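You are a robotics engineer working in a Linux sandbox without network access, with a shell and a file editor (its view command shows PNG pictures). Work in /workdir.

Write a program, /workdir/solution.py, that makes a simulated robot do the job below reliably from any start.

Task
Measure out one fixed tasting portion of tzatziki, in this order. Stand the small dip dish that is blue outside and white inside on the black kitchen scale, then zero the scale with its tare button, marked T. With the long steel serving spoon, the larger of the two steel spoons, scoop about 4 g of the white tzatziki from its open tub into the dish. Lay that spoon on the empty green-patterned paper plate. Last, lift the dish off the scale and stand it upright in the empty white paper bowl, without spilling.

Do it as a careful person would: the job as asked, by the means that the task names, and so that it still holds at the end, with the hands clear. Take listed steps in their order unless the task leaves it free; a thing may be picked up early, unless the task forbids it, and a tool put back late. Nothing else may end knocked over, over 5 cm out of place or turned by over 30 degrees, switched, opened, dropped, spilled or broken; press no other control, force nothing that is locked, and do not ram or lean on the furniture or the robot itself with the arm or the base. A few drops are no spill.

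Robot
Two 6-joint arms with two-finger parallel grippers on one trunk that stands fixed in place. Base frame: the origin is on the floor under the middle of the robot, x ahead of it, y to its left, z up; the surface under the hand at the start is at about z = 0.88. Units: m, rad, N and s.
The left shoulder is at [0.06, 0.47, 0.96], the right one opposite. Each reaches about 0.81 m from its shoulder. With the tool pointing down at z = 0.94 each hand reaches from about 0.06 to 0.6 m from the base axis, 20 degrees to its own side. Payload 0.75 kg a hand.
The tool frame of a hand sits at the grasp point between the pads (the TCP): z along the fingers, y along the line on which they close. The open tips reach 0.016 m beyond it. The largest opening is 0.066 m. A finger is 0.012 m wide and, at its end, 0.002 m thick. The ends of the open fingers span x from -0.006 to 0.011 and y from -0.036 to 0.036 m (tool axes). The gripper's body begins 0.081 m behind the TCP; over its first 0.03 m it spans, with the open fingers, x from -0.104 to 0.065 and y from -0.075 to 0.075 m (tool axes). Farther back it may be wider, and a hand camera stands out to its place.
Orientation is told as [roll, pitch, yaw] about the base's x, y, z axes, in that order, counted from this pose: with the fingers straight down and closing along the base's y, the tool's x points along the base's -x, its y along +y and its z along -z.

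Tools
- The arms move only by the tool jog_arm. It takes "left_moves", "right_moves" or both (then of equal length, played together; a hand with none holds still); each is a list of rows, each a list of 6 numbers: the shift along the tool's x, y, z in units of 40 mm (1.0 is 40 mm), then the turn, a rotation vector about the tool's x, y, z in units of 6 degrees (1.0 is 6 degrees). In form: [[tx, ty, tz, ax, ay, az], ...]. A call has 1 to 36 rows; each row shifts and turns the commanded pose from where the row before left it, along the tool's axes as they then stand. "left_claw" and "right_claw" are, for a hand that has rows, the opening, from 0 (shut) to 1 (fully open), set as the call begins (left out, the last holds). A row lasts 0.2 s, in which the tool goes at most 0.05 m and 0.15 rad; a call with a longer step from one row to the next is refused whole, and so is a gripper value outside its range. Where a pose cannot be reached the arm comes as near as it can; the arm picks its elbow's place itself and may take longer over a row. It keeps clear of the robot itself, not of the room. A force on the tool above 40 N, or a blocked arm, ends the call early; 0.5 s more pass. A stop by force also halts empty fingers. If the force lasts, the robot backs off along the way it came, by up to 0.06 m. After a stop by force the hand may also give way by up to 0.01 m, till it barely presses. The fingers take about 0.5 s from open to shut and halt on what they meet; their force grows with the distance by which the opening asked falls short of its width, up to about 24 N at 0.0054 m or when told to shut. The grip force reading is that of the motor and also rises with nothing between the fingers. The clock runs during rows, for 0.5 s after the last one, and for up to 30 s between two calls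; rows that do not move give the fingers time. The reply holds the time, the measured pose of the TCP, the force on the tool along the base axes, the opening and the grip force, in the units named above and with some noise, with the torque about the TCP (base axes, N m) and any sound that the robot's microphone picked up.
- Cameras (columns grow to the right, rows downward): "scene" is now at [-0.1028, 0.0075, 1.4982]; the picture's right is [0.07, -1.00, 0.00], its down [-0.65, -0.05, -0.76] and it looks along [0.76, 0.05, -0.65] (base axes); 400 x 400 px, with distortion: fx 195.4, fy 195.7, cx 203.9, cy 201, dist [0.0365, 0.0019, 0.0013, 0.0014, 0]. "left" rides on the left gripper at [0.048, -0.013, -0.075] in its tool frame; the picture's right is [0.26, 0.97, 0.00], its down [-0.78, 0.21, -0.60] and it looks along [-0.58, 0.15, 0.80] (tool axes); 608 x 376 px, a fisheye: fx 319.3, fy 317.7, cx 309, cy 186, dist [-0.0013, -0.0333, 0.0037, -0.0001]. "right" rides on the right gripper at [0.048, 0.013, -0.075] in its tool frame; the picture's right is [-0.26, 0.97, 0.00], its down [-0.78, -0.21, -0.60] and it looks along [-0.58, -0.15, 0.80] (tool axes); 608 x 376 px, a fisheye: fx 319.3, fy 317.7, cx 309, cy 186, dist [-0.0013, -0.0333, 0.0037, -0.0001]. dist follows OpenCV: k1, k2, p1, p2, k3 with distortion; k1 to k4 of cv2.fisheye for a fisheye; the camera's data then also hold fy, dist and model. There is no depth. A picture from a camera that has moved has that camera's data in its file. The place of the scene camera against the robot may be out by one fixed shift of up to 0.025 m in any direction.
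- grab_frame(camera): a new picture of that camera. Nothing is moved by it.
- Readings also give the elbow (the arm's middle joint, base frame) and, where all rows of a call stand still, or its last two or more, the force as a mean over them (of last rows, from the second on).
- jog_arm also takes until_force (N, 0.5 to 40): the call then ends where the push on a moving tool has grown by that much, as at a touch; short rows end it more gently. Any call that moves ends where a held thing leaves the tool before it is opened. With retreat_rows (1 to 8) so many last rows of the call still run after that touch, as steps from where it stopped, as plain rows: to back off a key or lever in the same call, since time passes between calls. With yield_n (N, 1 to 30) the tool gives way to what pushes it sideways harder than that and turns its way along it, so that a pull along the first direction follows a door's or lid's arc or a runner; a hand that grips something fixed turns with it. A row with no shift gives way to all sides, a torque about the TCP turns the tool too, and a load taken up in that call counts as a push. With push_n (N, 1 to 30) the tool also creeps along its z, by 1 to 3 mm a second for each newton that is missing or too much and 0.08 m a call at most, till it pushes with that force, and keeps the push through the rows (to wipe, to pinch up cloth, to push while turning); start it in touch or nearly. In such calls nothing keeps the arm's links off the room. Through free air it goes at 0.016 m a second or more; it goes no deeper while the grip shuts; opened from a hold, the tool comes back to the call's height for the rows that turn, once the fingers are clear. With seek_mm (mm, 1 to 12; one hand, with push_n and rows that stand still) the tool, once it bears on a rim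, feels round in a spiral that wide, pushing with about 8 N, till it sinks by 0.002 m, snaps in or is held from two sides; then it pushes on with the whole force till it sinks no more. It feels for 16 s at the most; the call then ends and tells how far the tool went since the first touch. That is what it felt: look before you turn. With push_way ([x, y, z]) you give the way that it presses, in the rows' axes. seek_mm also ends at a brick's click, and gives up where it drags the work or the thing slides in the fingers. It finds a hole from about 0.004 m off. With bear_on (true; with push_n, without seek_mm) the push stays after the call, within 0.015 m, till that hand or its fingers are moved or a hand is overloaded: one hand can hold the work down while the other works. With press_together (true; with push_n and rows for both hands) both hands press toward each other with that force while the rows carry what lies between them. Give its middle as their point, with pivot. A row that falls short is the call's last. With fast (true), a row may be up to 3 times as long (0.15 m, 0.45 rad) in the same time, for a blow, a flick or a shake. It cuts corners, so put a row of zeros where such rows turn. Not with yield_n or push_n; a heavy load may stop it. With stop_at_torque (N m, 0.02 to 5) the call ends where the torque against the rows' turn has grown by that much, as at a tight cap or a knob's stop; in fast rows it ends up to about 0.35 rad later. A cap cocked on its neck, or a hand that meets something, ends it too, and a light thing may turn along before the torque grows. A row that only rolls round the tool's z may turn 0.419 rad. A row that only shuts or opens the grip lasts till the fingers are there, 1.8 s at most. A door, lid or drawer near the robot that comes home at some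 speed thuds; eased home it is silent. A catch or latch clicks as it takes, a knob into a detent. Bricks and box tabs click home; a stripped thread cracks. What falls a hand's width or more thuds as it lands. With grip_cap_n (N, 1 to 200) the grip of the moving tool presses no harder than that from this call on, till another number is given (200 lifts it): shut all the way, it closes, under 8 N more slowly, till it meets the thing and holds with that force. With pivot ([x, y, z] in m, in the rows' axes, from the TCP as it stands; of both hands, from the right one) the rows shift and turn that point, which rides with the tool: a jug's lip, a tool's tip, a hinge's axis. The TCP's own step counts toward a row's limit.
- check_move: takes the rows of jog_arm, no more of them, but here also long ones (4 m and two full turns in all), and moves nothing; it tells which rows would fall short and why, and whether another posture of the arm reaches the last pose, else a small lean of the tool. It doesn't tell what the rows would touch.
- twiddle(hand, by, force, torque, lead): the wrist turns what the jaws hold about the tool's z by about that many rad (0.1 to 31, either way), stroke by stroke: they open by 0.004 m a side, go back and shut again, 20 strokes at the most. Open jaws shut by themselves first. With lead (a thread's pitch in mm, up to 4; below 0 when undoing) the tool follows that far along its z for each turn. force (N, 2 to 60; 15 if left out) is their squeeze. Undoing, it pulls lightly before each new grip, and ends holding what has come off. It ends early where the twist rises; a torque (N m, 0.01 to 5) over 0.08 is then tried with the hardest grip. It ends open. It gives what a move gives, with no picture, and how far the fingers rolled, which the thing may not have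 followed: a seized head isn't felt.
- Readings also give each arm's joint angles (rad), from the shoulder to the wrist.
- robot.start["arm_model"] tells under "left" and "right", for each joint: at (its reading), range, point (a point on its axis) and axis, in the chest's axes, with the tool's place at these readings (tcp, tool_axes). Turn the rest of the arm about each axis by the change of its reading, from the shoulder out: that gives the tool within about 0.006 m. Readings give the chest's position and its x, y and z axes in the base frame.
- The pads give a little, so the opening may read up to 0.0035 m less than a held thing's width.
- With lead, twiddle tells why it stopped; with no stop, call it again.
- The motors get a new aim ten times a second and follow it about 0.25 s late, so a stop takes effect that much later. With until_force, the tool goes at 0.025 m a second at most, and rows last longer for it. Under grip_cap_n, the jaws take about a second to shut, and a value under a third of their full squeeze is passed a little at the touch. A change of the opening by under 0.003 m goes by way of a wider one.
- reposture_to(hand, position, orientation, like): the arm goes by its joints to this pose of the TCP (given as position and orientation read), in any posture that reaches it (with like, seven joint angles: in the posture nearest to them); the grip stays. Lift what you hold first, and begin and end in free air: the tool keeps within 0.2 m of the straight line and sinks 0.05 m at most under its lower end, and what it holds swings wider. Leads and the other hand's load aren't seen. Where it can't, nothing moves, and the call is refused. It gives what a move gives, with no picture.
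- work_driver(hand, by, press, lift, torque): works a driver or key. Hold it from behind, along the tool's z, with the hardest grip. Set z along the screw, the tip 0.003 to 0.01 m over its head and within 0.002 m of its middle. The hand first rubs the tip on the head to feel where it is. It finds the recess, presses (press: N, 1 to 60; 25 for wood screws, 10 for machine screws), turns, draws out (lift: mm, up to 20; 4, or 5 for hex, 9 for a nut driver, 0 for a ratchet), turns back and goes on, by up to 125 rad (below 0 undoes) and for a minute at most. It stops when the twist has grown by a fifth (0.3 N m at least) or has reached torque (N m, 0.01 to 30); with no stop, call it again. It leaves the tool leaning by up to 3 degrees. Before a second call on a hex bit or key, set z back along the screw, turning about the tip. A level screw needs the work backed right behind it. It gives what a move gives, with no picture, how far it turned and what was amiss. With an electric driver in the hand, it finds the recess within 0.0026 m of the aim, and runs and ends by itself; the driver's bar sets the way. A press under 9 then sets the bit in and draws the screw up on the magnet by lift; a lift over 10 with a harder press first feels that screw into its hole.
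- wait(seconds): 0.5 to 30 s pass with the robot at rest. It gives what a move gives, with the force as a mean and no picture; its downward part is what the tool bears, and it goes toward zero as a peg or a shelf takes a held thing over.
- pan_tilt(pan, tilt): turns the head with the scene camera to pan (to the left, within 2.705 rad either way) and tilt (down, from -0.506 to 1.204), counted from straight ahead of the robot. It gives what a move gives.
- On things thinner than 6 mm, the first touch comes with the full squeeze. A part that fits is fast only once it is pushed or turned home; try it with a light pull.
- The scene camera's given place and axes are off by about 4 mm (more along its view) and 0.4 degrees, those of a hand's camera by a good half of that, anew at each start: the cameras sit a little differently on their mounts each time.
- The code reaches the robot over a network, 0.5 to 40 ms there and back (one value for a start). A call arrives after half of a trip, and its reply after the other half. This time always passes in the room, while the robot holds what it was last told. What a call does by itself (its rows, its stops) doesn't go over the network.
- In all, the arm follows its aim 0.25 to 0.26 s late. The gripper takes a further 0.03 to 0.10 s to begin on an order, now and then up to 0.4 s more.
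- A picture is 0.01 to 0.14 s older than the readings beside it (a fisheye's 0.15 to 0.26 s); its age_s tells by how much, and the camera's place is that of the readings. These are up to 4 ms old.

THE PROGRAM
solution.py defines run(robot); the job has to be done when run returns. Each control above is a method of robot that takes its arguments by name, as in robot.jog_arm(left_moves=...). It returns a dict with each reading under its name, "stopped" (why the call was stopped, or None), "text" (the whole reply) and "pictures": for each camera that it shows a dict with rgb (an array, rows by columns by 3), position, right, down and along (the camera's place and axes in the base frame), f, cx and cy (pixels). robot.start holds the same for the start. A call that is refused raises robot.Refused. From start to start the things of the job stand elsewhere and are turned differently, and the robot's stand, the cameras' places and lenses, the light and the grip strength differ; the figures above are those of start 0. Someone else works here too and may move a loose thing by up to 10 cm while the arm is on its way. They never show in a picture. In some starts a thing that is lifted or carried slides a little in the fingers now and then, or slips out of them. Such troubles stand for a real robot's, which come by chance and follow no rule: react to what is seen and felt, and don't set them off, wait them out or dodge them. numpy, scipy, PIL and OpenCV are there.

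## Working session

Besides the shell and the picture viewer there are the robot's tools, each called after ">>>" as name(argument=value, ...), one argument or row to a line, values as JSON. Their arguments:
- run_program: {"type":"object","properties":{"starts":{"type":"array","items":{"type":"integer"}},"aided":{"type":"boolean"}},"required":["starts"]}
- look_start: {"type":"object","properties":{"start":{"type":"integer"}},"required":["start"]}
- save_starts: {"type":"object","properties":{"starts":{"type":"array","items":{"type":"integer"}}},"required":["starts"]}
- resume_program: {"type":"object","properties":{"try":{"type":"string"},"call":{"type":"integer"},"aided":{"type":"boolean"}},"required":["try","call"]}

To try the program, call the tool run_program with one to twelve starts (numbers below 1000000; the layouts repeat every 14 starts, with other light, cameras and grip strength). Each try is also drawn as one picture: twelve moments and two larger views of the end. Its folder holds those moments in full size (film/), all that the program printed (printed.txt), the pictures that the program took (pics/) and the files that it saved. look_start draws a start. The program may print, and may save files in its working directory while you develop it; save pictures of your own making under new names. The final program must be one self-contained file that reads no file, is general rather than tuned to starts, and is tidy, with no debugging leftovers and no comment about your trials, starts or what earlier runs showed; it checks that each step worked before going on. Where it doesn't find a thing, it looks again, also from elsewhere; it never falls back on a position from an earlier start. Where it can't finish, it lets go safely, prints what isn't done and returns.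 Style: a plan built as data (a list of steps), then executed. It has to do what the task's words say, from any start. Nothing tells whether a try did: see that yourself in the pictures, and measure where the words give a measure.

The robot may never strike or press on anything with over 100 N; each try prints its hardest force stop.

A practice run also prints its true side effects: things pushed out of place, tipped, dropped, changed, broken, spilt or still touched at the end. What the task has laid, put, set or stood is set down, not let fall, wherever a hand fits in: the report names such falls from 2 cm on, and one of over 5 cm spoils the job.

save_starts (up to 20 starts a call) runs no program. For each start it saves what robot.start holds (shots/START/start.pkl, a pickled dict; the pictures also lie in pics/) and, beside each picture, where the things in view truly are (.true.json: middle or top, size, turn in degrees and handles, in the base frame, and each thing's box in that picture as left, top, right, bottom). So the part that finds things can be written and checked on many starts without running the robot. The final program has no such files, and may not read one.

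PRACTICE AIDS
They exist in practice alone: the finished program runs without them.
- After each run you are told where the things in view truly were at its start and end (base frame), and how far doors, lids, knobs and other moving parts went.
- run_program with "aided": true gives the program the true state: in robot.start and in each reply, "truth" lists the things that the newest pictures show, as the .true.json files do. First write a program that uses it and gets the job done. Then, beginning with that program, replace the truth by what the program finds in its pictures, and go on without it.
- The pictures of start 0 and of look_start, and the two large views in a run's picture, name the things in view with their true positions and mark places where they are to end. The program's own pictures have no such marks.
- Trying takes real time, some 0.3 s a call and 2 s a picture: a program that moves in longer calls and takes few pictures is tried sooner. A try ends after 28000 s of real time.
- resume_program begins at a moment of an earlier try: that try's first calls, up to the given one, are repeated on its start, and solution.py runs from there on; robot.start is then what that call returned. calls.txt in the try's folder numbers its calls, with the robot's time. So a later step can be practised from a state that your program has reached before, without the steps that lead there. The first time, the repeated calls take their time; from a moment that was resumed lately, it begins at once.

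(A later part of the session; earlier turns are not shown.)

```bash
cd /workdir/dev; cat src/g_job.py
```

```text
# ---------------------------------------------------------------- the job

DOWN = np.diag([-1.0, 1, -1])
FLAT = np.array([[0.0, 0, 1], [1, 0, 0], [0, 1, 0]])    # fingers ahead, one above the other
PAD = pose(position=(0.003, 0, 0))                      # the middle of the pads, in the tool
FINGERTIP = pose(position=(0.003, 0, 0.016))
REST = {"left": pose(DOWN, (0.27, 0.42, 1.12)), "right": pose(DOWN, (0.27, -0.42, 1.12))}

SEAT = {"scale": (0.018, 0, 0.018), "bowl": (0, 0, 0.002)}      # where the dish stands on them
HEIGHT = {"plate": 0.022, "bowl": 0.042, "tub": 0.067, "scale": 0.021}
RADIUS = {"plate": 0.129, "bowl": 0.09, "tub": 0.055, "scale": 0.135, "dish": 0.042}
TARE_BUTTON = (-0.086, -0.055, 0.021)
DISH_PINCH = pose(about("y", -17) @ about("z", 90) @ DOWN, (-0.04, 0, 0.029))   # the pads on the dish's rim
DISH_SAG = 6
HANDLE_END = np.array([-0.119, 0, 0.002])
SPOON_TIP = pose(position=(0.133, 0, 0.018))
SPOON_SAG = 4.5


def heading(yaw, pitch, position):
    return pose(about("z", yaw) @ about("y", pitch), position)


def ahead(yaw, distance, rise=0.0):
    return about("z", yaw) @ [distance, 0, rise]


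class Job:
    def __init__(self, robot):
        self.body = Body(robot)
        self.world = self.body.world
        self.under_dish = None

    # ---- finding things

    def floor_of(self, name):
        if name == "dish" and self.under_dish:
            return TABLE + SEAT[self.under_dish][2]
        return TABLE

    def spot(self, view, name):
        """Looks for a thing, also around its last place; tells whether it shows."""
        picture, seen = self.body.look(view)
        return name in seen or bool(self.world.search(picture, view, name, self.world.position(name),
                                                      (0.13, 0.13), self.floor_of(name)))

    def survey(self):
        self.rest()
        picture = self.body.look("scene")[0]
        for name in THINGS:
            if not self.world.search(picture, "scene", name, (0.5, 0), (0.3, 0.6)):
                raise Trouble(f"the {name} isn't to be seen")
        for view in HANDS:
            self.body.look(view)

    def rest(self, hands=HANDS):
        for hand in hands:
            here = self.world.pose(hand)
            self.body.move(hand, shifted(here, UP * max(0, 1.06 - here[2, 3])), REST[hand])

    def close_in(self, hand, name, stations, grip, views=None):
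        """Goes through stations (functions that give poses from the thing's place), looking at the thing from each."""
        for _ in range(4):
            for station in stations:
                goal = station()
                self.body.move(hand, goal, grip=grip, within=0.006)
                if not self.spot(hand, name) and not self.spot("scene", name):
                    raise Trouble(f"the {name} isn't where it was")
                if np.linalg.norm(twist_between(goal, station()) * [0.1, 0.1, 0.1, 1, 1, 1]) > 0.02:
                    self.body.move(hand, shifted(goal, 0.03 * UP), grip=grip)
                    break
            else:
                return
        raise Trouble(f"the {name} doesn't stay in place")

    def check_grip(self, hand, name, least, most):
        if not least < self.world.opening[hand] < most:
            raise Trouble(f"the {name} isn't in the fingers")

    # ---- the dish

    def seat(self, support):
        return self.world.position(support, SEAT[support])

    def dish_heading(self, position):
        return self.body.easiest("right", lambda yaw: [heading(yaw, 0, position + rise * UP) @ DISH_PINCH
                                                       for rise in (0, 0.07)], 0, 60)

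    def take_dish(self):
        body, world = self.body, self.world
        self.spot("scene", "dish")
        yaw = self.dish_heading(world.position("dish"))

        def pinch(back, rise=0.0):
            return shifted(heading(yaw, 0, world.position("dish")) @ DISH_PINCH @ pose(position=(0, 0, -back)), rise * UP)

        body.set_claw("right", 1)
        self.close_in("right", "dish", [lambda: pinch(0.03, 0.08), lambda: pinch(0.032)], PAD)
        body.set_claw("right", 0.45)
        body.move("right", pinch(0.028), grip=PAD, within=0.003)
        body.move("right", pinch(0), grip=PAD, speed=0.04, within=0.0025)
        standing = heading(yaw, 0, world.position("dish"))
        body.set_claw("right", 0)
        self.check_grip("right", "dish", 0.003, 0.016)
        rim = standing @ pose(position=DISH_PINCH[:3, 3])
        world.hold("dish", "right", inverse(world.pose("right")) @ rim @ pose(about("y", DISH_SAG)) @ inverse(rim) @ standing)
        world.allow_slide("dish", spread(4, 0.003))
        self.under_dish = None
        body.move("right", shifted(world.pose("right"), 0.022 * UP), speed=0.04, within=0.006)
        self.check_grip("right", "dish", 0.003, 0.016)
        body.look("right")

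    def clearance(self, start, end):
        """The height at which the dish's foot passes over all that stands between two places."""
        way = np.linspace(start[:2], end[:2], 30)
        return TABLE + 0.013 + max([HEIGHT[name] for name in HEIGHT if np.linalg.norm(
            way - self.world.position(name)[:2], axis=1).min() < RADIUS[name] + RADIUS["dish"]], default=0.01)

    def move_dish(self, support):
        body, world = self.body, self.world
        if not world.parent["dish"]:
            self.take_dish()
        yaw = self.dish_heading(self.seat(support))
        for _ in range(4):
            here, goal = world.pose("dish"), self.seat(support)
            height = self.clearance(here[:3, 3], goal)
            body.move("right", heading(bearing(here[:3, 0]), 0, [*here[:2, 3], height]), grip=world.local["dish"],
                      speed=0.05, within=0.005)
            body.move("right", heading(yaw, 0, [*goal[:2], height]), grip=world.local["dish"], speed=0.08, within=0.005)
            self.check_grip("right", "dish", 0.003, 0.016)
            world.allow_slide("dish", spread(2, 0.002))
            seen = self.spot("scene", support)
            seen = support in body.look("right")[1] or seen
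            if seen and np.linalg.norm(self.seat(support) - goal) < 0.012:
                break
        else:
            raise Trouble(f"the {support} isn't to be seen")
        goal = heading(yaw, 0, self.seat(support))
        body.move("right", shifted(goal, 0.008 * UP), grip=world.local["dish"], speed=0.04, within=0.003)
        body.move("right", shifted(goal, -0.002 * UP), grip=world.local["dish"], speed=0.02, within=0.004)
        body.set_claw("right", 0.35)
        self.under_dish = support
        world.stand("dish", world.pose("dish"), self.floor_of("dish"), 0.008)
        clear = world.pose("right") @ pose(position=(0, 0, -0.035))
        body.move("right", clear, speed=0.04)
        body.set_claw("right", 1)
        body.move("right", shifted(clear, 0.07 * UP))
        if not self.spot("right", "dish") or np.linalg.norm(world.position("dish") - self.seat(support)) > 0.025:
            raise Trouble(f"the dish isn't standing in its place on the {support}")

    # ---- the scale

    def watch(self, target, offset):
        """Brings the right camera to target + offset, facing the target between the open fingers."""
        eye, mount = target + offset, self.world.local["right camera"]
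        along = unit(-offset)
        right = unit(np.cross(UP, along))
        camera = pose(np.array([right, np.cross(along, right), along]).T @ about("x", -8), eye)
        if self.world.opening["right"] < 0.06:
            self.body.set_claw("right", 1)
        self.body.move("right", camera, grip=mount)

    def watch_display(self, aside=0.0):
        yaw = bearing(self.world.pose("scale")[:3, 0])
        self.watch(self.world.position("scale", (-0.05, 0, 0.018)), about("z", yaw + aside) @ [-0.11, -0.13, 0.19])

    def glance(self):
        """The grams on the display, or None."""
        picture, seen = self.body.look("right")
        return read_display(picture, seen["scale"].frame if "scale" in seen else
                            self.world.relative("scale", "right camera")[0])

    def weigh(self):
        for aside in (None, 12, -12, 24):
            if aside:
                self.watch_display(aside)
                self.spot("right", "scale")
            grams = self.glance()
            if grams is not None:
                return grams
        raise Trouble("the display can't be read")

    def tare(self):
        body, world = self.body, self.world

        def finger(yaw, rise):
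            return pose(about("z", yaw) @ about("y", -10) @ DOWN, world.position("scale", TARE_BUTTON) + rise * UP)

        self.watch_display()
        if self.weigh() < 20:
            raise Trouble("the scale doesn't bear the dish")
        for depth in (0.005, 0.008, 0.011):
            yaw = body.easiest("right", lambda yaw: [finger(yaw, 0.06)], 20, 40)
            self.close_in("right", "scale", [lambda: finger(yaw, 0.05)], FINGERTIP)
            body.set_claw("right", 0)
            body.move("right", finger(yaw, 0.009), grip=FINGERTIP, speed=0.05, within=0.0025)
            body.move("right", finger(yaw, -depth), grip=FINGERTIP, speed=0.02)
            body.move("right", finger(yaw, 0.06), grip=FINGERTIP, speed=0.06)
            self.watch_display()
            if self.weigh() == 0:
                return
        raise Trouble("the scale doesn't show zero")

    # ---- the spoon

    def take_spoon(self):
        body, world = self.body, self.world
        self.spot("scene", "spoon")

        def pinch(dip, back=0.0, rise=0.0):
            yaw = bearing(world.pose("spoon")[:3, 0])
            return pose(about("z", yaw) @ about("y", dip) @ FLAT,
                        world.position("spoon", HANDLE_END) + ahead(yaw, -back, rise))

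        body.set_claw("left", 1)
        body.move("left", pose(about("y", -10) @ DOWN, world.position("spoon", (-0.05, 0, 0.17))))
        self.spot("left", "spoon")
        self.close_in("left", "spoon", [lambda: pinch(40, 0.02, 0.14), lambda: pinch(22, 0.045, 0.065)], PAD)
        body.set_claw("left", 0.7)
        body.move("left", pinch(22, 0.042, 0.017), grip=PAD, speed=0.06, within=0.003)
        body.look("left")
        body.move("left", pinch(22), grip=PAD, speed=0.04, within=0.002)
        body.set_claw("left", 0)
        self.check_grip("left", "spoon", 0.0007, 0.016)
        handle = carry(inverse(world.pose("left")), world.position("spoon", HANDLE_END))
        lying = pose(FLAT.T @ about("y", SPOON_SAG), handle * [1, 0, 1]) @ pose(position=-HANDLE_END)
        body.move("left", pinch(8, 0, 0.05), grip=PAD, speed=0.04)
        world.hold("spoon", "left", lying)
        world.allow_slide("spoon", spread(2.5, 0.002))
        self.check_grip("left", "spoon", 0.0007, 0.006)

    def spoon_heading(self, position, pitches, liked):
        return self.body.easiest("left", lambda yaw: [heading(yaw, pitch, position) @ inverse(self.tip())
                                                      for pitch in pitches], liked, 45)

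    def tip(self):
        return self.world.local["spoon"] @ SPOON_TIP

    def move_tip(self, *goals, speed=0.06, within=0.005):
        self.body.move("left", *goals, grip=self.tip(), speed=speed, within=within)
        self.check_grip("left", "spoon", 0.0007, 0.006)

    def look_at_spoon(self):
        self.world.allow_slide("spoon", spread(0.5, 0.0005))
        return ["spoon" in self.body.look(view)[1] for view in ("right", "left")]

    def tip_over(self, name, yaw, pitch, beyond, height):
        return heading(yaw, pitch, [*(self.world.position(name) + ahead(yaw, beyond))[:2], TABLE + height])

    def travel(self, goal, speed=0.06):
        """Carries the spoon's tip to a goal, high enough to pass over the tub."""
        here = self.world.pose("spoon") @ SPOON_TIP
        for frame in (here, goal):
            self.move_tip(shifted(frame, UP * max(0, TABLE + 0.115 - frame[2, 3])), speed=speed, within=0.008)
            self.look_at_spoon()
        self.move_tip(goal, speed=0.04, within=0.003)

    def scoop(self):
        self.spot("scene", "tub")
        yaw = self.spoon_heading(self.world.position("tub", (0, 0, 0.07)), (18, 30), -15)
        self.travel(self.tip_over("tub", yaw, 30, 0.036, 0.08), 0.1)
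        self.look_at_spoon()
        self.move_tip(self.tip_over("tub", yaw, 30, 0.036, 0.055), speed=0.03, within=0.003)
        self.look_at_spoon()
        self.move_tip(self.tip_over("tub", yaw, 30, 0.036, 0.03), speed=0.03, within=0.003)
        self.body.wait(1.5)
        self.look_at_spoon()
        self.move_tip(self.tip_over("tub", yaw, 22, 0.036, 0.044), self.tip_over("tub", yaw, 18, 0.036, 0.06),
                      self.tip_over("tub", yaw, 18, 0.036, 0.09), speed=0.025)
        self.body.wait(5)
        self.look_at_spoon()

    def pour(self, wanted):
        yaw = self.spoon_heading(self.world.position("dish", (0, 0, 0.06)), (18, 35), -20)
        self.travel(self.tip_over("dish", yaw, 18, 0.012, 0.075))
        self.look_at_spoon()
        for pitch in np.arange(22, 40, 2.0):
            self.move_tip(self.tip_over("dish", yaw, pitch, 0.012, 0.068), speed=0.03, within=0.008)
            grams = self.glance()
            print("pitch", pitch, "g", grams)
            if grams is not None and wanted - 1 <= grams < wanted + 4:
                break
        self.move_tip(self.tip_over("dish", yaw, 15, 0.02, 0.078), speed=0.1, within=0.01)
        self.body.wait(5)
        print("after", self.glance())

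    def measure_out(self, wanted):
        if not self.world.parent["spoon"]:
            self.take_spoon()
        self.scoop()
        self.pour(wanted)

    def empty_spoon(self):
        yaw = self.spoon_heading(self.world.position("tub", (0, 0, 0.07)), (15, 50), -25)
        self.travel(self.tip_over("tub", yaw, 15, 0.03, 0.09))
        print("away", self.glance())
        self.look_at_spoon()
        self.move_tip(self.tip_over("tub", yaw, 50, 0.01, 0.065))
        self.body.wait(10)
        self.move_tip(self.tip_over("tub", yaw, 15, 0.03, 0.09))
        self.body.wait(2)
        print("final", self.glance())

    def lay_spoon(self):
        body, world = self.body, self.world
        belly = pose(position=(0.1, 0, 0.001))
        self.spot("scene", "plate")

        def handle(yaw, dip, back, rise):
            return pose(about("z", yaw) @ about("y", dip) @ FLAT, world.position("plate") + ahead(yaw, -back, rise))

        yaw = body.easiest("left", lambda yaw: [handle(yaw, 33, 0.155, 0.03), handle(yaw, 18, 0.14, 0.11),
                                                handle(yaw, 33, 0.2, 0.06)], 30, 50)
        here = world.pose("spoon") @ SPOON_TIP
        self.travel(self.tip_over("plate", yaw, 22, 0.105, 0.05), 0.08)
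        self.spot("scene", "plate")
        body.look("left")
        body.move("left", self.tip_over("plate", yaw, 22, 0.075, 0.008), grip=world.local["spoon"] @ belly,
                  speed=0.04, within=0.003)
        body.look("scene")
        body.move("left", handle(yaw, 26, 0.15, 0.055), handle(yaw, 33, 0.154, 0.03), grip=PAD, speed=0.03, within=0.004)
        body.set_claw("left", 0.3)
        world.place("spoon", heading(yaw, 5.5, world.position("plate") + ahead(yaw, -0.035, 0.011)), spread([2, 2, 5], [0.008, 0.008, 0.002]))
        body.look("scene")
        body.move("left", handle(yaw, 33, 0.19, 0.034), handle(yaw, 33, 0.2, 0.06), grip=PAD, speed=0.04)
        self.rest(["left"])
        body.look("scene")


PLAN = [
    ("find the things", Job.survey),
    ("stand the dish on the scale", Job.move_dish, "scale"),
    ("zero the scale", Job.tare),
    ("pick up the serving spoon", Job.take_spoon),
    ("measure 4 g of tzatziki into the dish", Job.measure_out, 4),
    ("give the rest back to the tub", Job.empty_spoon),
    ("lay the spoon on the plate", Job.lay_spoon),
    ("stand the dish in the bowl", Job.move_dish, "bowl"),
    ("take the hands away", Job.rest),
]


def run(robot):
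    job = Job(robot)
    for title, action, *arguments in PLAN:
        print("==", title)
        action(job, *arguments)
```

```bash
cd /workdir/dev; cat src/a_base.py src/b_shapes.py src/c_picture.py
```

```text
import itertools

import cv2
import numpy as np

HANDS = ("left", "right")
TABLE = 0.88
UP = np.array([0.0, 0.0, 1.0])


class Trouble(Exception):
    """A step did not work."""


# ---------------------------------------------------------------- poses (4 x 4 matrices)

def unit(v):
    return v / (np.linalg.norm(v, axis=-1, keepdims=True) + 1e-12)


def turn(vector):
    return cv2.Rodrigues(np.array(vector, float))[0]


def about(axis, degrees):
    return turn(np.eye(3)["xyz".index(axis)] * np.radians(degrees))


def pose(rotation=np.eye(3), position=(0, 0, 0)):
    matrix = np.eye(4)
    matrix[:3, :3], matrix[:3, 3] = rotation, position
    return matrix


def pose_of_axes(axes, position):
    u, _, v = np.linalg.svd(np.array(axes, float).T)
    return pose(u @ v, position)


def inverse(frame):
    return pose(frame[:3, :3].T, -frame[:3, :3].T @ frame[:3, 3])


def carry(frame, points):
    return np.asarray(points) @ frame[:3, :3].T + frame[:3, 3]


def shifted(frame, shift):
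    return pose(frame[:3, :3], frame[:3, 3] + shift)


def nudged(frame, twist):
    """The frame turned about its own origin by twist[:3] and shifted by twist[3:]."""
    return pose(turn(twist[:3]) @ frame[:3, :3], frame[:3, 3] + twist[3:])


def twist_between(start, end):
    rotation = cv2.Rodrigues(end[:3, :3] @ start[:3, :3].T)[0].ravel()
    return np.r_[rotation, end[:3, 3] - start[:3, 3]]


def bearing(vector):
    return np.degrees(np.arctan2(vector[1], vector[0]))


def spread(degrees, metres):
    """Standard deviations of a twist."""
    return np.r_[np.radians(degrees) * np.ones(3), np.array(metres) * np.ones(3)]


class Chain:
    """Kinematics of one arm, from the model that the robot gives."""

    def __init__(self, model, chest):
        self.used = [i for i, axis in enumerate(model["axis"]) if any(axis)]
        self.home = np.array(model["at"])[self.used]
        self.limits = np.array(model["range"])[self.used].T
        self.points = np.array(model["point"])[self.used] + chest
        self.axes = unit(np.array(model["axis"])[self.used])
        self.tool = pose_of_axes(model["tool_axes"], np.array(model["tcp"]) + chest)

    def forward(self, joints):
        """The tool's pose, and a point on and the direction of each joint's axis."""
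        frame, points, axes = np.eye(4), [], []
        for point, axis, angle in zip(self.points, self.axes, joints - self.home):
            points.append(carry(frame, point))
            axes.append(frame[:3, :3] @ axis)
            rotation = turn(axis * angle)
            frame = frame @ pose(rotation, point - rotation @ point)
        return frame @ self.tool, np.array(points), np.array(axes)

    def solve(self, goal, joints):
        """Joint angles near the given ones that reach the goal, or None."""
        weights = np.array([0.2, 0.2, 0.2, 1, 1, 1])
        for _ in range(30):
            tool, points, axes = self.forward(joints)
            error = twist_between(tool, goal) * weights
            if np.linalg.norm(error) < 1e-4:
                return joints
            slope = (np.hstack([axes, np.cross(axes, tool[:3, 3] - points)]) * weights).T
            step = np.linalg.solve(slope.T @ slope + 1e-5 * np.eye(6), slope.T @ error)
            joints = np.clip(joints + step * min(1, 0.4 / np.abs(step).max()), *self.limits)
        return None


# ---------------------------------------------------------------- what the things look like
# Sizes are in mm, from the middle of a thing's foot; x runs away from its user.

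BRIGHT, DARK, SHINY = 1, -1, 0


def rings(*radii_and_heights, at=(0, 0)):
    angles = np.linspace(0, 2 * np.pi, 96, endpoint=False)
    return np.vstack([np.c_[at[0] + r * np.cos(angles), at[1] + r * np.sin(angles), np.full(96, z)]
                      for r, z in radii_and_heights]) / 1000


def slab(middle, half_x, half_y, corner, *heights):
    return np.vstack([rings(*[(corner, z) for z in heights],
                            at=(middle + i * (half_x - corner), j * (half_y - corner)))
                      for i in (-1, 1) for j in (-1, 1)])


def resampled(line, lengths, count):
    """Evenly spaced points of a polyline, and its direction at them."""
    along = np.r_[0, np.cumsum(lengths)]
    at = np.linspace(0, along[-1], count + 1)
    marks = np.stack([np.interp(at, along, column) for column in line.T], 1)
    middles = np.stack([np.interp((at[1:] + at[:-1]) / 2, along, column) for column in line.T], 1)
    return middles, np.diff(marks, axis=0)


class Solid:
    """A convex part: its outline is the hull of a cloud of points."""

    def __init__(self, tone, count, cloud):
        self.tone, self.count, self.cloud = tone, count, cloud

    def outline(self, eye):
        ahead = unit(self.cloud.mean(0) - eye)
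        right = unit(np.cross(ahead, [0.01, 0.02, 1]))
        seen = (self.cloud - eye) @ np.array([right, np.cross(ahead, right), ahead]).T
        flat = seen[:, :2] / np.maximum(seen[:, 2:], 0.005)
        ring = cv2.convexHull(np.float32(flat * 1000), returnPoints=False).ravel()
        ring = np.r_[ring, ring[0]]
        points, ways = resampled(self.cloud[ring], np.linalg.norm(np.diff(flat[ring], axis=0), axis=1), self.count)
        return points, unit(np.cross(ways, points - eye))


class Edge:
    """A part's edge, given as a polyline with the part on its left as seen from above."""

    def __init__(self, tone, count, line):
        self.tone, self.count, self.line = tone, count, np.array(line) / 1000

    def outline(self, eye):
        points, ways = resampled(self.line, np.linalg.norm(np.diff(self.line, axis=0), axis=1), self.count)
        return points, unit(np.cross(ways, eye - points))


def spoon_bowl():
    x, y, _ = rings(*[(1000 * share, 0) for share in (1, 0.85, 0.6, 0.3)]).T
    return np.c_[93.7 + 39.3 * x, 28.4 * y * (1 - 0.06 * x), 1.8 + 1.4 * x + 16.2 * np.hypot(x, y) ** 1.65] / 1000


def spoon_handle():
    side = np.array([(-134.3, 2, 1.4), (-131.3, 6.4, 1.4), (-125, 8.1, 1.4), (-110, 8, 1.3), (-90, 8, 2), (-60, 7.2, 6.5),
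                     (-30, 5.8, 11.6), (0, 4.6, 16.1), (30, 3.8, 20.3), (50, 5, 19.5)])
    return np.vstack([side[::-1], side * [1, -1, 1]])


def finger_edges(hand):
    far = np.array([(19.1, 34.8, -20), (8.1, 33.1, 16.9), (-2, 33, 16.5), (-9.6, 33, -20)])
    near = np.array([(20.6, 35, -20), (9, 32.8, 15.5), (-2, 33, 16.7), (-5.2, 33, -20)])
    one, other = (far, near) if hand == "left" else (near, far)
    return [Edge(DARK, 40, one), Edge(DARK, 40, other[::-1] * [1, -1, 1])]


SHAPES = {
    "plate": [Solid(BRIGHT, 120, rings((128.8, 20)))],
    "bowl": [Solid(BRIGHT, 100, rings((90.2, 38.9), (86.7, 42.2), (58, 0)))],
    "tub": [Solid(BRIGHT, 80, rings((55.2, 66.8), (55.2, 63.5), (47.1, 0.9)))],
    "dish": [Solid(BRIGHT, 80, rings((41.4, 29.8)))],
    "scale": [Solid(DARK, 70, slab(0, 109.9, 84, 18, 6.9, 16.3)), Solid(BRIGHT, 40, slab(-85.6, 12.2, 30.2, 0.3, 17.7))],
    "spoon": [Solid(SHINY, 36, spoon_bowl()), Edge(SHINY, 70, spoon_handle())],
    "left fingers": finger_edges("left"),
    "right fingers": finger_edges("right"),
}
THINGS = ("plate", "bowl", "tub", "dish", "scale", "spoon")
ROUND = ("plate", "bowl", "tub", "dish")


def pale(r, g, b):
    return np.minimum(r, b) > 0.3


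def black(r, g, b):
    return g < -0.15


def plain(r, g, b):
    return (np.abs(g) < 0.2) & (np.abs(r - b) < 0.15)


def steel(r, g, b):
    return (g > 0.15) & (np.abs(r - b) < 0.35)


# For each thing: a place on it (None: around it), its colour against the ground, and the least share of that colour.
COLOURS = {
    "plate": [(rings((30, 2), (70, 2)), pale, 0.7)],
    "bowl": [(rings((84, 41)), pale, 0.7), (rings((45, 2)), pale, 0.6)],
    "tub": [(rings((20, 44), (40, 44), (35, 10)), pale, 0.7)],
    "dish": [(rings((15, 28), (33, 28)), pale, 0.6)],
    "scale": [(slab(18, 65, 65, 50, 18), black, 0.4)],
    "spoon": [(None, plain, 0.55), (spoon_handle() * [1, 0.6, 1] / 1000, steel, 0.25), (spoon_bowl(), steel, 0.25)],
}

# Pixels that a hand's own fingers cover in the left camera, shut and open.
FINGER_COVER = np.array([
    [[(311, 117), (195, 164), (110, 150), (55, 376), (290, 376), (305, 150)],
     [(311, 117), (452, 218), (535, 235), (600, 376), (305, 376), (305, 150)]],
    [[(206, 94), (50, 139), (-20, 150), (-60, 376), (98, 376), (203, 124)],
     [(409, 142), (560, 241), (620, 262), (680, 376), (426, 376), (398, 166)]]])
FULL_OPENING = 0.066


def outline(name, frame):
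    """Points, outward normals and tones of a thing's outline, in its own axes; frame is its pose in the camera."""
    parts = [part.outline(inverse(frame)[:3, 3]) for part in SHAPES[name]]
    tones = np.concatenate([np.full(part.count, part.tone) for part in SHAPES[name]])
    return np.vstack([p[0] for p in parts]), np.vstack([p[1] for p in parts]), tones


# ---------------------------------------------------------------- finding outlines in a picture

class Sighting:
    """A thing's pose in a camera; misfit + weights @ (twist from that pose) is white noise."""

    def __init__(self, name, frame, weights, misfit, support):
        self.name, self.frame, self.weights, self.misfit, self.support = name, frame, weights, misfit, support


class Picture:
    DIRECTIONS = 12

    def __init__(self, data):
        self.data = data
        self.rgb = cv2.GaussianBlur(np.float32(data["rgb"]), (0, 0), 0.6)
        self.white = self.rgb.min(2)
        self.height, self.width = self.white.shape
        self.free = np.zeros(self.white.shape, np.uint8)
        radius = 330 if data["model"] == "fisheye" else 1000
        cv2.circle(self.free, (round(data["cx"]), round(data["cy"])), radius, 1, -1)
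        cv2.rectangle(self.free, (0, 0), (self.width - 1, self.height - 1), 0, 5)
        level = np.log(cv2.GaussianBlur(self.white, (0, 0), 0.6) + 15)
        self.slope = np.dstack([cv2.Sobel(level, cv2.CV_32F, 1 - i, i, scale=1 / 8) for i in (0, 1)])
        self.distances = None
        self.random = np.random.default_rng(0)

    def pixels(self, points):
        """Where points given in the camera's axes show."""
        x, y, z = np.moveaxis(points, -1, 0)
        k = self.data["dist"]
        if self.data["model"] == "fisheye":
            radius = np.hypot(x, y) + 1e-9
            angle = np.arctan2(radius, z)
            s = np.minimum(angle * angle, 2)
            gain = angle * (1 + s * (k[0] + s * (k[1] + s * (k[2] + s * k[3])))) / radius
            x, y = x * gain, y * gain
        else:
            x, y = x / np.maximum(z, 0.05), y / np.maximum(z, 0.05)
            s = x * x + y * y
            gain = 1 + s * (k[0] + s * (k[1] + s * k[4]))
            x, y = (x * gain + 2 * k[2] * x * y + k[3] * (s + 2 * x * x),
                    y * gain + 2 * k[3] * x * y + k[2] * (s + 2 * y * y))
        return np.stack([self.data["f"] * x + self.data["cx"], self.data["fy"] * y + self.data["cy"]], -1)

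    def cells(self, pixels):
        return (np.clip(pixels[..., 1] + 0.5, 0, self.height - 1).astype(int),
                np.clip(pixels[..., 0] + 0.5, 0, self.width - 1).astype(int))

    @staticmethod
    def sample(image, pixels):
        grid = np.float32(pixels).reshape(len(pixels), -1, 2)
        values = cv2.remap(image, grid, None, cv2.INTER_LINEAR, borderMode=cv2.BORDER_REPLICATE)
        return values.reshape(pixels.shape[:-1] + image.shape[2:])

    def cover_fingers(self, hand, opening):
        shut, wide = FINGER_COVER
        for corners in shut + (wide - shut) * opening / FULL_OPENING:
            if hand == "right":
                corners[:, 0] = 2 * self.data["cx"] - corners[:, 0]
            cv2.fillPoly(self.free, [np.int32(corners)], 0)
            cv2.polylines(self.free, [np.int32(corners)], True, 0, 14)

    def cover_link(self, start, end, radius):
        for point in np.linspace(start, end, 12):
            distance = np.linalg.norm(point)
            if point[2] > 0.3 * distance > 0.3 * radius:
                middle = np.int32(self.pixels(point)).tolist()
                cv2.circle(self.free, middle, int(self.data["f"] * radius / distance), 0, -1)

    def in_view(self, name, frame):
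        """The share of a thing's outline that the camera can see."""
        return self.free[self.cells(self.pixels(carry(frame, outline(name, frame)[0])))].mean()

    def edge_distances(self):
        """For each direction, the distance to the nearest edge that darkens that way; then the same for either way."""
        if self.distances is None:
            gx, gy = np.moveaxis(np.int16(self.slope * 1000), -1, 0)
            edges = cv2.Canny(gx.copy(), gy.copy(), 30, 50, L2gradient=True) > 0
            rows, columns = np.nonzero(edges)
            angles = np.arctan2(-1.0 * gy[edges], -1.0 * gx[edges])
            maps = []
            for direction in np.arange(self.DIRECTIONS) * 2 * np.pi / self.DIRECTIONS:
                chosen = np.cos(angles - direction) > 0.88
                blank = np.ones(edges.shape, np.uint8)
                blank[rows[chosen], columns[chosen]] = 0
                maps.append(cv2.distanceTransform(blank, cv2.DIST_L2, 3))
            maps = np.array(maps)
            self.distances = np.vstack([maps, np.minimum(maps, np.roll(maps, self.DIRECTIONS // 2, 0))])
        return self.distances

    def scores(self, name, frame, twists, slack, dark_ground=False):
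        """How well the outline meets edges within slack pixels, for each twist of the frame."""
        points, normals, tones = (part[::3] for part in outline(name, frame))
        part_ends = -(np.cumsum([-part.count for part in SHAPES[name]]) // 3)
        arms = np.float32(np.vstack([points, points + 3e-4 * normals]) @ frame[:3, :3].T)
        result = []
        for batch in np.array_split(np.float32(twists), 1 + len(twists) // 4000):
            angle = np.linalg.norm(batch[:, None, :3], axis=2, keepdims=True) + 1e-9
            axis = batch[:, None, :3] / angle
            swung = np.cross(axis, arms)
            moved = arms + np.sin(angle) * swung + (1 - np.cos(angle)) * np.cross(axis, swung)
            on, off = np.split(self.pixels(moved + batch[:, None, 3:] + np.float32(frame[:3, 3])), 2, axis=1)
            way = np.arctan2(off[..., 1] - on[..., 1], off[..., 0] - on[..., 0]) + np.pi * (tones == DARK)
            layer = np.rint(way * self.DIRECTIONS / (2 * np.pi)).astype(int) % self.DIRECTIONS
            cells = self.cells(on)
            near = self.edge_distances()[(layer + self.DIRECTIONS * (tones == SHINY) * (not dark_ground), *cells)]
            met = np.where(self.free[cells], np.maximum(0, 1 - (near / slack) ** 2), 0.3)
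            result.append(np.mean([part.mean(1) for part in np.split(met, part_ends[:-1], axis=1)], axis=0))
        return np.concatenate(result)

    def slopes(self, frame, points):
        """Pixels moved per unit of twist, for each point."""
        base = self.pixels(carry(frame, points))
        return np.stack([self.pixels(carry(nudged(frame, step), points)) - base for step in 1e-5 * np.eye(6)], -1) / 1e-5

    def edges_near(self, name, frame, reach):
        """The outline's points, their slopes across it, their offsets to an edge, and which are seen and matched."""
        points, normals, tones = outline(name, frame)
        at = self.pixels(carry(frame, points))
        across = unit(self.pixels(carry(frame, points + 1e-4 * normals)) - at)
        steps = np.arange(-reach - 1.5, reach + 1.51, 0.5)
        values = self.sample(self.white, at[:, None] + across[:, None] * steps[:, None])
        fall = values[:, :-4] - values[:, 4:]
        fall = np.where(tones[:, None] == SHINY, np.abs(fall), fall * tones[:, None])
        peaks = (fall[:, 1:-1] >= fall[:, :-2]) & (fall[:, 1:-1] > fall[:, 2:])
        best = np.argmax(fall[:, 1:-1] * peaks * np.exp(-(steps[3:-3] / reach) ** 2), 1)
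        each = np.arange(len(at))
        before, top, after = (fall[each, best + i] for i in range(3))
        offsets = steps[best + 3] + 0.25 * np.clip((after - before) / (2 * top - before - after + 1e-6), -1, 1)
        slope = self.sample(self.slope, at + across * offsets[:, None])
        square_on = np.abs(np.sum(slope * across, 1)) > np.maximum(0.025, 0.85 * np.linalg.norm(slope, axis=1))
        seen = self.free[self.cells(at)] > 0
        matched = seen & square_on & peaks[each, best] & (top > 0)
        return np.einsum("ni,nik->nk", across, self.slopes(frame, points)), offsets, tones, seen, matched

    def fit(self, name, expected, root, guess):
        """Snaps the outline onto edges, from guess; root maps white noise to twists around the expected pose."""
        blur = np.hypot(0.35, 0.0003 * self.data["f"] / np.linalg.norm(expected[:3, 3]))
        for reach in (4, 3, 3, 2, 2):
            frame = nudged(expected, root @ guess)
            slopes, offsets, tones, seen, matched = self.edges_near(name, frame, reach * max(1, blur))
            noise = blur * np.where(tones == SHINY, 1.6, 1)
            weights = matched / noise / np.sqrt(1 + (offsets / noise / reach) ** 2) / np.sqrt(len(tones) / 20)
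            rows = np.c_[0.3 * tones, slopes, -offsets] * weights[:, None]
            reduced = np.linalg.qr(np.vstack([rows, np.eye(8)[0]]), mode="r")[1:7, 1:]
            gain = reduced[:, :6] @ root
            guess = guess - np.linalg.solve(gain.T @ gain + np.eye(6), gain.T @ reduced[:, 6] + guess)
        support = np.sum(matched & (np.abs(offsets) < 2.5 * noise)) / max(seen.sum(), 0.4 * len(seen))
        return Sighting(name, frame, reduced[:, :6], reduced[:, 6], support)

    def find(self, name, expected, covariance):
        """The best match of a thing's outline within the given uncertainty around its expected pose."""
        root = np.linalg.cholesky(covariance + 1e-12 * np.eye(6))
        points = outline(name, expected)[0]
        moves = self.slopes(expected, points).reshape(-1, 6) @ root / np.sqrt(len(points))
        _, sizes, ways = np.linalg.svd(moves, full_matrices=False)
        guesses = self.random.normal(size=(int(np.clip(8 * sizes[0] * sizes[1], 600, 5000)), 6)) * 1.3
        for slack in (10, 6, 3.5, 2):
            if slack < max(4, sizes[0]):
                merit = self.scores(name, expected, guesses @ root.T, slack) - 0.004 * np.sum(guesses ** 2, 1)
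                kept = guesses[np.argsort(-merit)[:25]]
                scatter = self.random.normal(size=(600, 6)) * np.minimum(0.5, 0.35 * slack / sizes) @ ways
                guesses = np.vstack([kept, np.repeat(kept, 24, 0) + scatter])
        return self.fit(name, expected, root, kept[0])

    def colours(self, frame, points):
        pixels = self.pixels(carry(frame, points))
        seen = self.free[self.cells(pixels)] > 0
        return self.sample(self.rgb, pixels)[seen] + 10 if seen.any() else np.full((1, 3), np.nan)

    def resembles(self, name, frame):
        """Whether the colours within and around an outline are those of the named thing."""
        points, normals, _ = outline(name, frame)
        margin = max(0.008, 4 * np.linalg.norm(frame[:3, 3]) / self.data["f"])
        around = self.colours(frame, points + margin * normals)
        ground = np.median(around, axis=0)
        for place, test, share in COLOURS[name]:
            shades = np.log((around if place is None else self.colours(frame, place)) / ground)
            if not np.mean(test(*shades.T)) >= share:
                return False
        return True
```

```bash
cd /workdir/dev; cat src/d_world.py src/e_display.py src/f_body.py
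```

```text
# ---------------------------------------------------------------- where everything is

class World:
    """A Kalman filter over the things' poses, the cameras' mounts and the errors of the joint readings."""

    JOINT_BIAS = np.radians([1.6, 1.3, 1.5, 2.6, 2.6, 2.8])
    JOINT_PLAY = np.radians([0.3, 0.4, 0.45, 0.6, 0.6, 0.6])
    RESTING = spread([0.2, 0.2, 0], [0, 0, 0.0005])

    def __init__(self, start):
        self.chains = {hand: Chain(start["arm_model"][hand], start["chest position"]) for hand in HANDS}
        self.errors = {f"{hand} {kind}": np.zeros(6) for hand in HANDS for kind in ("bias", "play")}
        names = [*self.errors, *SHAPES, "scene camera", "left camera", "right camera"]
        self.block = {name: slice(6 * i, 6 * i + 6) for i, name in enumerate(names)}
        self.covariance = np.zeros((6 * len(names), 6 * len(names)))
        self.parent, self.local, self.joints, self.opening = {}, {}, {}, {}
        self.read(start)
        self.set_scene_camera(start["pictures"]["scene"])
        for hand in HANDS:
            self.forget(f"{hand} bias", self.JOINT_BIAS)
            self.forget(f"{hand} play", self.JOINT_PLAY)
            mount = inverse(self.pose(hand)) @ self.given_pose(start["pictures"][hand])
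            self.place(f"{hand} camera", mount, spread(0.3, 0.002), hand)
            self.place(f"{hand} fingers", np.eye(4), spread(0.05, 0.0002), hand)

    @staticmethod
    def given_pose(data):
        return pose_of_axes([data["right"], data["down"], data["along"]], data["position"])

    def set_scene_camera(self, data):
        self.place("scene camera", self.given_pose(data), spread(0.4, 0.011))

    def forget(self, name, deviations):
        block = self.block[name]
        self.covariance[block], self.covariance[:, block] = 0, 0
        self.loosen(name, deviations)

    def loosen(self, name, deviations):
        self.covariance[self.block[name], self.block[name]] += np.diag(deviations ** 2)

    def place(self, name, frame, deviations, parent=None):
        self.parent[name], self.local[name] = parent, frame
        self.forget(name, deviations)

    def stand(self, name, frame, height, within):
        """Notes that a thing rests upright near this pose, at the given height."""
        yaw = 0 if name in ROUND else 1.5 * within / 0.003
        self.place(name, pose(about("z", bearing(frame[:3, 0])), [*frame[:2, 3], height]),
                   self.RESTING + spread([0, 0, yaw], [within, within, 0]))

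    def hold(self, name, hand, frame):
        """Notes that a thing has this pose in a hand's tool."""
        self.place(name, frame, np.zeros(6), hand)

    def allow_slide(self, name, deviations):
        """Allows that a held thing has turned about the pinch and slid in it."""
        lever = np.eye(6)
        lever[3:, :3] = np.cross(np.eye(3), self.local[name][:3, 3]).T
        self.covariance[self.block[name], self.block[name]] += lever @ np.diag(deviations ** 2) @ lever.T

    def read(self, reply):
        """Takes in new readings; the play of an arm's joints is the less known the farther it has moved."""
        for hand in HANDS:
            joints = np.array(reply[f"{hand}_joint angles"])[self.chains[hand].used]
            travel = np.linalg.norm(joints - self.joints.get(hand, joints))
            if travel > 0.003:
                keep, name = np.exp(-travel / 1.2), f"{hand} play"
                self.errors[name] *= keep
                self.covariance[self.block[name]] *= keep
                self.covariance[:, self.block[name]] *= keep
                self.loosen(name, self.JOINT_PLAY * np.sqrt(1 - keep ** 2))
            self.joints[hand], self.opening[hand] = joints, reply[f"{hand}_width"]

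    def joint_error(self, hand):
        return self.errors[f"{hand} bias"] + self.errors[f"{hand} play"]

    def links(self, hand):
        return self.chains[hand].forward(self.joints[hand] + self.joint_error(hand))

    def pose(self, name):
        if name in HANDS:
            return self.links(name)[0]
        return self.pose(self.parent[name]) @ self.local[name] if name else np.eye(4)

    def position(self, name, point=(0, 0, 0)):
        return carry(self.pose(name), point)

    def motion(self, name, point):
        """The twist of a frame at a point, per unit of each error in the filter."""
        slope = np.zeros((6, len(self.covariance)))
        if name in HANDS:
            _, points, axes = self.links(name)
            for kind in ("bias", "play"):
                slope[:, self.block[f"{name} {kind}"]] = np.hstack([axes, np.cross(axes, point - points)]).T
        elif name:
            slope = self.motion(self.parent[name], point)
            axes = self.pose(self.parent[name])[:3, :3].T
            slope[:, self.block[name]] = np.block([[axes, np.cross(axes, point - self.position(name))],
                                                   [0 * axes, axes]]).T
        return slope

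    def relative(self, name, base):
        """A frame's pose in another one, and its twist there per unit of each error."""
        origin, back = self.position(name), inverse(self.pose(base))
        slope = np.kron(np.eye(2), back[:3, :3]) @ (self.motion(name, origin) - self.motion(base, origin))
        return back @ self.pose(name), slope

    def equations(self, sightings, camera):
        slopes, misfits = [], []
        for sighting in sightings:
            frame, slope = self.relative(sighting.name, camera)
            slopes.append(sighting.weights @ slope)
            misfits.append(sighting.misfit + sighting.weights @ twist_between(sighting.frame, frame))
        slopes = np.vstack(slopes)
        return slopes, np.concatenate(misfits), slopes @ self.covariance @ slopes.T + np.eye(len(slopes))

    def agreeing(self, sightings, camera):
        """Those of the sightings that fit best with each other and with what is known."""
        if not sightings:
            return []
        _, misfit, scatter = self.equations(sightings, camera)

        def merit(chosen):
            rows = np.repeat(chosen, 6)
            surprise = misfit[rows] @ np.linalg.solve(scatter[rows][:, rows], misfit[rows])
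            return sum(30 * s.support for s in itertools.compress(sightings, chosen)) - surprise

        return list(itertools.compress(sightings, max(itertools.product((False, True), repeat=len(sightings)), key=merit)))

    def fuse(self, sightings, camera):
        if not sightings:
            return
        total = np.zeros(len(self.covariance))
        for _ in range(3):
            slope, misfit, scatter = self.equations(sightings, camera)
            gain = np.linalg.solve(scatter, slope @ self.covariance).T
            step = gain @ (slope @ total - misfit) - total
            total += step
            for name in self.errors:
                self.errors[name] += step[self.block[name]]
            for name in self.local:
                self.local[name] = nudged(self.local[name], step[self.block[name]])
        self.covariance -= gain @ slope @ self.covariance
        self.covariance = (self.covariance + self.covariance.T) / 2

    def picture(self, data, view):
        """The picture, with the parts marked that the robot itself covers."""
        picture, back = Picture(data), inverse(self.pose(f"{view} camera"))
        for hand in HANDS:
            if hand == view:
                picture.cover_fingers(hand, self.opening[hand])
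                continue
            tool, points, _ = self.links(hand)
            links = [(points[1], points[2], 0.04), (points[2], points[4], 0.035), (points[4], points[5], 0.04),
                     (*carry(tool, [(0, -0.05, -0.095), (0, 0.05, -0.095)]), 0.033)]
            for y in (-self.opening[hand] / 2, self.opening[hand] / 2):
                links.append((*carry(tool, [(0, y + np.copysign(0.01, y), -0.06), (0, y, 0.005)]), 0.013))
            for start, end, radius in links:
                picture.cover_link(carry(back, start), carry(back, end), radius)
        return picture

    def sight(self, picture, name, camera):
        frame, slope = self.relative(name, camera)
        if picture.in_view(name, frame) > 0.3:
            sighting = picture.find(name, frame, slope @ self.covariance @ slope.T)
            if sighting.support > 0.55:
                return sighting
        return None

    def observe(self, picture, view, names):
        """Takes in a picture; gives the sightings of those things that are where they were expected."""
        camera, found = f"{view} camera", {}
        for _ in range(2):
            sightings = [self.sight(picture, name, camera) for name in names if name in self.local and name not in found]
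            agreeing = self.agreeing([s for s in sightings if s], camera)
            self.fuse(agreeing, camera)
            found.update({s.name: s for s in agreeing})
            if not agreeing:
                break
        return found

    def observe_fingers(self, picture, hand):
        """Corrects a hand camera's mount by the open fingers' tips; tells whether they showed clearly."""
        name, camera = f"{hand} fingers", f"{hand} camera"
        frame, slope = self.relative(name, camera)
        sighting = Picture(picture.data).find(name, frame, slope @ self.covariance @ slope.T)
        clear = self.agreeing([sighting], camera) if sighting.support > 0.85 else []
        self.fuse(clear, camera)
        return bool(clear)

    def search(self, picture, view, name, middle, reach, height=TABLE):
        """Looks for a resting thing anywhere within reach (x, y) of middle and notes it; gives its sighting."""
        camera = f"{view} camera"
        eye, back = self.position(camera), inverse(self.pose(camera))
        middle = np.array([*middle[:2], height])
        step = 3 * np.linalg.norm(middle - eye) / picture.data["f"]
        step = max(step, np.sqrt(reach[0] * reach[1]) / 55)
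        shifts = np.array(list(itertools.product(*(np.arange(-r, r, step) for r in reach), [0])))
        if name in ROUND:
            yaws = np.radians(bearing((middle + shifts - eye).T) - bearing(middle - eye))
        else:
            turns = np.arange(-np.pi, np.pi, max(step, 0.009) / 0.09)
            yaws, shifts = np.repeat(turns, len(shifts)), np.tile(shifts, (len(turns), 1))
        twists = np.c_[yaws[:, None] * back[:3, 2], shifts @ back[:3, :3].T]
        slack = 1.2 * step * picture.data["f"] / np.linalg.norm(middle - eye)
        scores = picture.scores(name, back @ pose(position=middle), twists, slack, dark_ground=True)
        before = dict(self.local), dict(self.parent), self.covariance.copy()
        candidates, tries = [], 0
        for _ in range(150):
            best = np.argmax(scores)
            if scores[best] < 0.4 or tries == 8:
                break
            frame = pose(turn(yaws[best] * UP), middle + shifts[best])
            scores[(np.abs(shifts - shifts[best]).max(1) < 1.5 * step) & (np.cos(yaws - yaws[best]) > 0.95)] = 0
            if picture.in_view(name, back @ frame) > 0.6 and picture.resembles(name, back @ frame):
                tries += 1
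                self.stand(name, frame, height, step)
                sighting = self.sight(picture, name, camera)
                if sighting and picture.resembles(name, sighting.frame):
                    candidates.append(sighting)
        self.local, self.parent, self.covariance = before
        best = max(candidates, key=lambda s: s.support, default=None)
        if best is None or best.support < 0.6:
            return None
        self.stand(name, self.pose(camera) @ best.frame, height, 0.03)
        self.fuse([best], camera)
        return best


# ---------------------------------------------------------------- the scale's display

GLYPHS = {  # strokes, in thirds of a mm from the top middle of a character's place
    "0": [[(0, 10), (6, 12), (10, 20), (11, 29), (10, 38), (6, 46), (0, 48), (-6, 46), (-10, 38), (-11, 29),
           (-10, 20), (-6, 12), (0, 10)]],
    "1": [[(-9, 17), (1, 10), (1, 47)], [(-10, 48), (12, 48)]],
    "2": [[(-10, 18), (-7, 12), (0, 10), (7, 12), (10, 19), (7, 27), (-7, 39), (-11, 48), (12, 48)]],
    "3": [[(-10, 17), (-7, 12), (0, 10), (7, 12), (10, 19), (6, 26), (-2, 28), (7, 30), (11, 38), (7, 46), (0, 48),
           (-8, 46), (-11, 41)]],
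    "4": [[(7, 48), (7, 10), (4, 10), (-13, 38), (14, 38)]],
    "5": [[(10, 10), (-8, 10), (-9, 28), (1, 24), (8, 27), (11, 36), (8, 45), (0, 48), (-8, 46), (-11, 41)]],
    "6": [[(9, 15), (6, 11), (0, 10), (-7, 14), (-10, 28), (-8, 43), (0, 48), (8, 44), (11, 36), (8, 27), (1, 25),
           (-9, 30)]],
    "7": [[(-12, 10), (11, 10), (11, 13), (2, 27), (-2, 38), (-3, 48)]],
    "8": [[(0, 28), (-7, 26), (-10, 19), (-7, 12), (0, 10), (7, 12), (10, 19), (7, 26), (0, 28), (-8, 31), (-11, 38),
           (-8, 46), (0, 48), (8, 46), (11, 38), (8, 31), (0, 28)]],
    "9": [[(-9, 43), (-6, 47), (0, 48), (7, 44), (10, 30), (8, 15), (0, 10), (-8, 14), (-11, 22), (-8, 31), (-1, 33),
           (9, 28)]],
    "g": [[(11, 21), (11, 52), (8, 60), (0, 62), (-9, 58)],
          [(10, 27), (0, 20), (-8, 23), (-12, 34), (-8, 45), (0, 48), (10, 41)]],
}


def ink(levels, blur):
    levels = cv2.GaussianBlur(np.float32(levels), (0, 0), blur)
    return cv2.resize(levels - cv2.GaussianBlur(levels, (0, 0), 10), None, fx=0.5, fy=0.5)


def lettering(grams):
    page, digits = np.full((72, 180), 255, np.uint8), str(grams)
    left = 78 - 17.5 * len(digits)
    for i, character in enumerate(digits + "g"):
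        strokes = [np.int32(2 * (np.array(stroke) + (left + 35 * i + 20 * (character == "g"), 0)))
                   for stroke in GLYPHS[character]]
        cv2.polylines(page, strokes, False, 0, 7, cv2.LINE_AA, 1)
    return ink(page, 2.5)[2:-2, 7:-7]


def read_display(picture, frame):
    """The grams shown by the scale that has this pose in the camera, or None if they aren't clear."""
    across, upward = np.meshgrid(np.linspace(30, -30, 180), np.linspace(12, -12, 72))
    pixels = picture.pixels(carry(frame, np.dstack([upward - 85.6, across, 0 * across + 17.7]) / 1000))
    if picture.free[picture.cells(pixels[:, 20:-20])].mean() < 0.9:
        return None
    levels = picture.sample(np.float32(picture.data["rgb"]).mean(2), pixels)
    shown = np.pad(ink(levels[3:-3, 6:-6], 1), ((4, 4), (0, 0)))
    matches = [cv2.matchTemplate(shown, lettering(grams), cv2.TM_CCOEFF_NORMED).max() for grams in range(100)]
    second, best = np.argsort(matches)[-2:]
    picture.note = levels, best, matches[best], second, matches[second]
    return int(best) if matches[best] > 0.75 and matches[best] - matches[second] > 0.008 else None


# ---------------------------------------------------------------- moving and looking

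ROW_TIME = 0.2


def rows_between(start, end):
    twist = twist_between(start, end)
    count = int(max(np.linalg.norm(twist[:3]) / 0.14, np.linalg.norm(twist[3:]) / 0.047)) + 1
    rows = []
    for i in range(count):
        axes = nudged(start, twist * i / count)[:3, :3]
        rows.append((np.r_[twist[3:] @ axes / 0.04, np.degrees(twist[:3] @ axes) / 6] / count).tolist())
    return rows


class Body:
    """The robot, moved to true poses in spite of its joints' friction and reading errors."""

    FRICTION = np.radians([0.12, 0.85, 0.3, 0.2, 0.2, 0.12])

    def __init__(self, robot):
        self.robot, self.world = robot, World(robot.start)
        self.aim, self.lag, self.side = {}, {}, {}
        self.finger_looks = dict.fromkeys(HANDS, 0)
        for hand in HANDS:
            self.restart_aim(hand)

    def restart_aim(self, hand):
        self.aim[hand] = self.world.chains[hand].forward(self.world.joints[hand])[0]
        self.lag[hand], self.side[hand] = np.zeros(6), np.zeros(6)

    def play(self, hand, rows, **options):
        chain = self.world.chains[hand]
        for first in range(0, len(rows), 36):
            reply = self.robot.jog_arm(**{f"{hand}_moves": rows[first:first + 36]}, **options)
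            self.world.read(reply)
            if reply["stopped"]:
                self.restart_aim(hand)
                raise Trouble(f"the {hand} arm stopped: {reply['stopped']}")
        aimed = chain.solve(self.aim[hand], self.world.joints[hand])
        if aimed is None or np.abs(aimed - self.world.joints[hand]).max() > 0.12:
            self.restart_aim(hand)
            raise Trouble(f"the {hand} arm fell short")
        self.lag[hand] = aimed - self.world.joints[hand]

    def glide(self, hand, goals, grip, speed):
        """Takes the frame that has the pose grip in the tool through the goals, in straight lines."""
        chain, error = self.world.chains[hand], self.world.joint_error(hand)
        joints, here = self.world.joints[hand] + error, self.world.pose(hand) @ grip
        aim, side, rows = self.aim[hand], self.side[hand], []
        lever = 0.2 + np.linalg.norm(grip[:3, 3]) / 2
        for goal in goals:
            twist = twist_between(here, goal)
            count = int(max(np.linalg.norm(twist[3:]), lever * np.linalg.norm(twist[:3])) / (speed * ROW_TIME)) + 1
            for i in range(1, count + 1):
                onward = chain.solve(nudged(here, twist * i / count) @ inverse(grip), joints)
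                if onward is None or np.abs(onward - joints).max() > 0.6:
                    raise Trouble(f"the {hand} arm can't reach there")
                side, joints = np.clip(side + (onward - joints) / 0.002, -1, 1), onward
                lead = self.lag[hand] + (side - self.side[hand]) * self.FRICTION
                last, aim = aim, chain.forward(joints - error + lead)[0]
                rows += rows_between(last, aim)
            here = goal
        self.aim[hand], self.side[hand] = aim, side
        self.play(hand, rows + [[0] * 6])

    def move(self, hand, *goals, grip=np.eye(4), speed=0.15, within=0.02):
        """Glides through the goals and corrects till the last one is met."""
        self.glide(hand, goals, grip, speed)
        for _ in range(4):
            miss = twist_between(self.world.pose(hand) @ grip, goals[-1])
            if np.linalg.norm(miss * [0.15, 0.15, 0.15, 1, 1, 1]) < within:
                break
            self.glide(hand, goals[-1:], grip, min(speed, 0.05))

    def set_claw(self, hand, opening):
        self.play(hand, [[0] * 6] * 4, **{f"{hand}_claw": opening})

    def wait(self, seconds):
        self.world.read(self.robot.wait(seconds=seconds))

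    def strain(self, hand, tools):
        """How near the arm comes to its limits at these tool poses."""
        chain, joints, total = self.world.chains[hand], self.world.joints[hand], 0
        for tool in tools:
            joints = chain.solve(tool, joints)
            if joints is None:
                return np.inf
            points = chain.forward(joints)[1]
            reach = np.linalg.norm(points[4] - points[1])
            room = np.minimum(joints - chain.limits[0], chain.limits[1] - joints)
            excess = np.r_[(reach - 0.53) / 0.025, (0.27 - reach) / 0.04, (0.65 - joints[4]) / 0.15, (0.35 - room) / 0.12]
            total += np.sum(np.maximum(excess, 0) ** 2)
        return total

    def easiest(self, hand, tools_at, liked, span):
        """The heading, within span degrees of the liked one, at which the arm is most at ease."""
        return min(liked + np.arange(-span, span + 1, 5.0),
                   key=lambda yaw: self.strain(hand, tools_at(yaw)) + ((yaw - liked) / 20) ** 2)

    def look(self, view):
        """Takes a picture into the world; gives it and the sightings in it."""
        picture = self.world.picture(self.robot.grab_frame(camera=view)["pictures"][view], view)
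        if view in HANDS and self.finger_looks[view] < 2 and self.world.opening[view] > FULL_OPENING - 0.0005:
            self.finger_looks[view] += self.world.observe_fingers(picture, view)
        return picture, self.world.observe(picture, view, THINGS)
```

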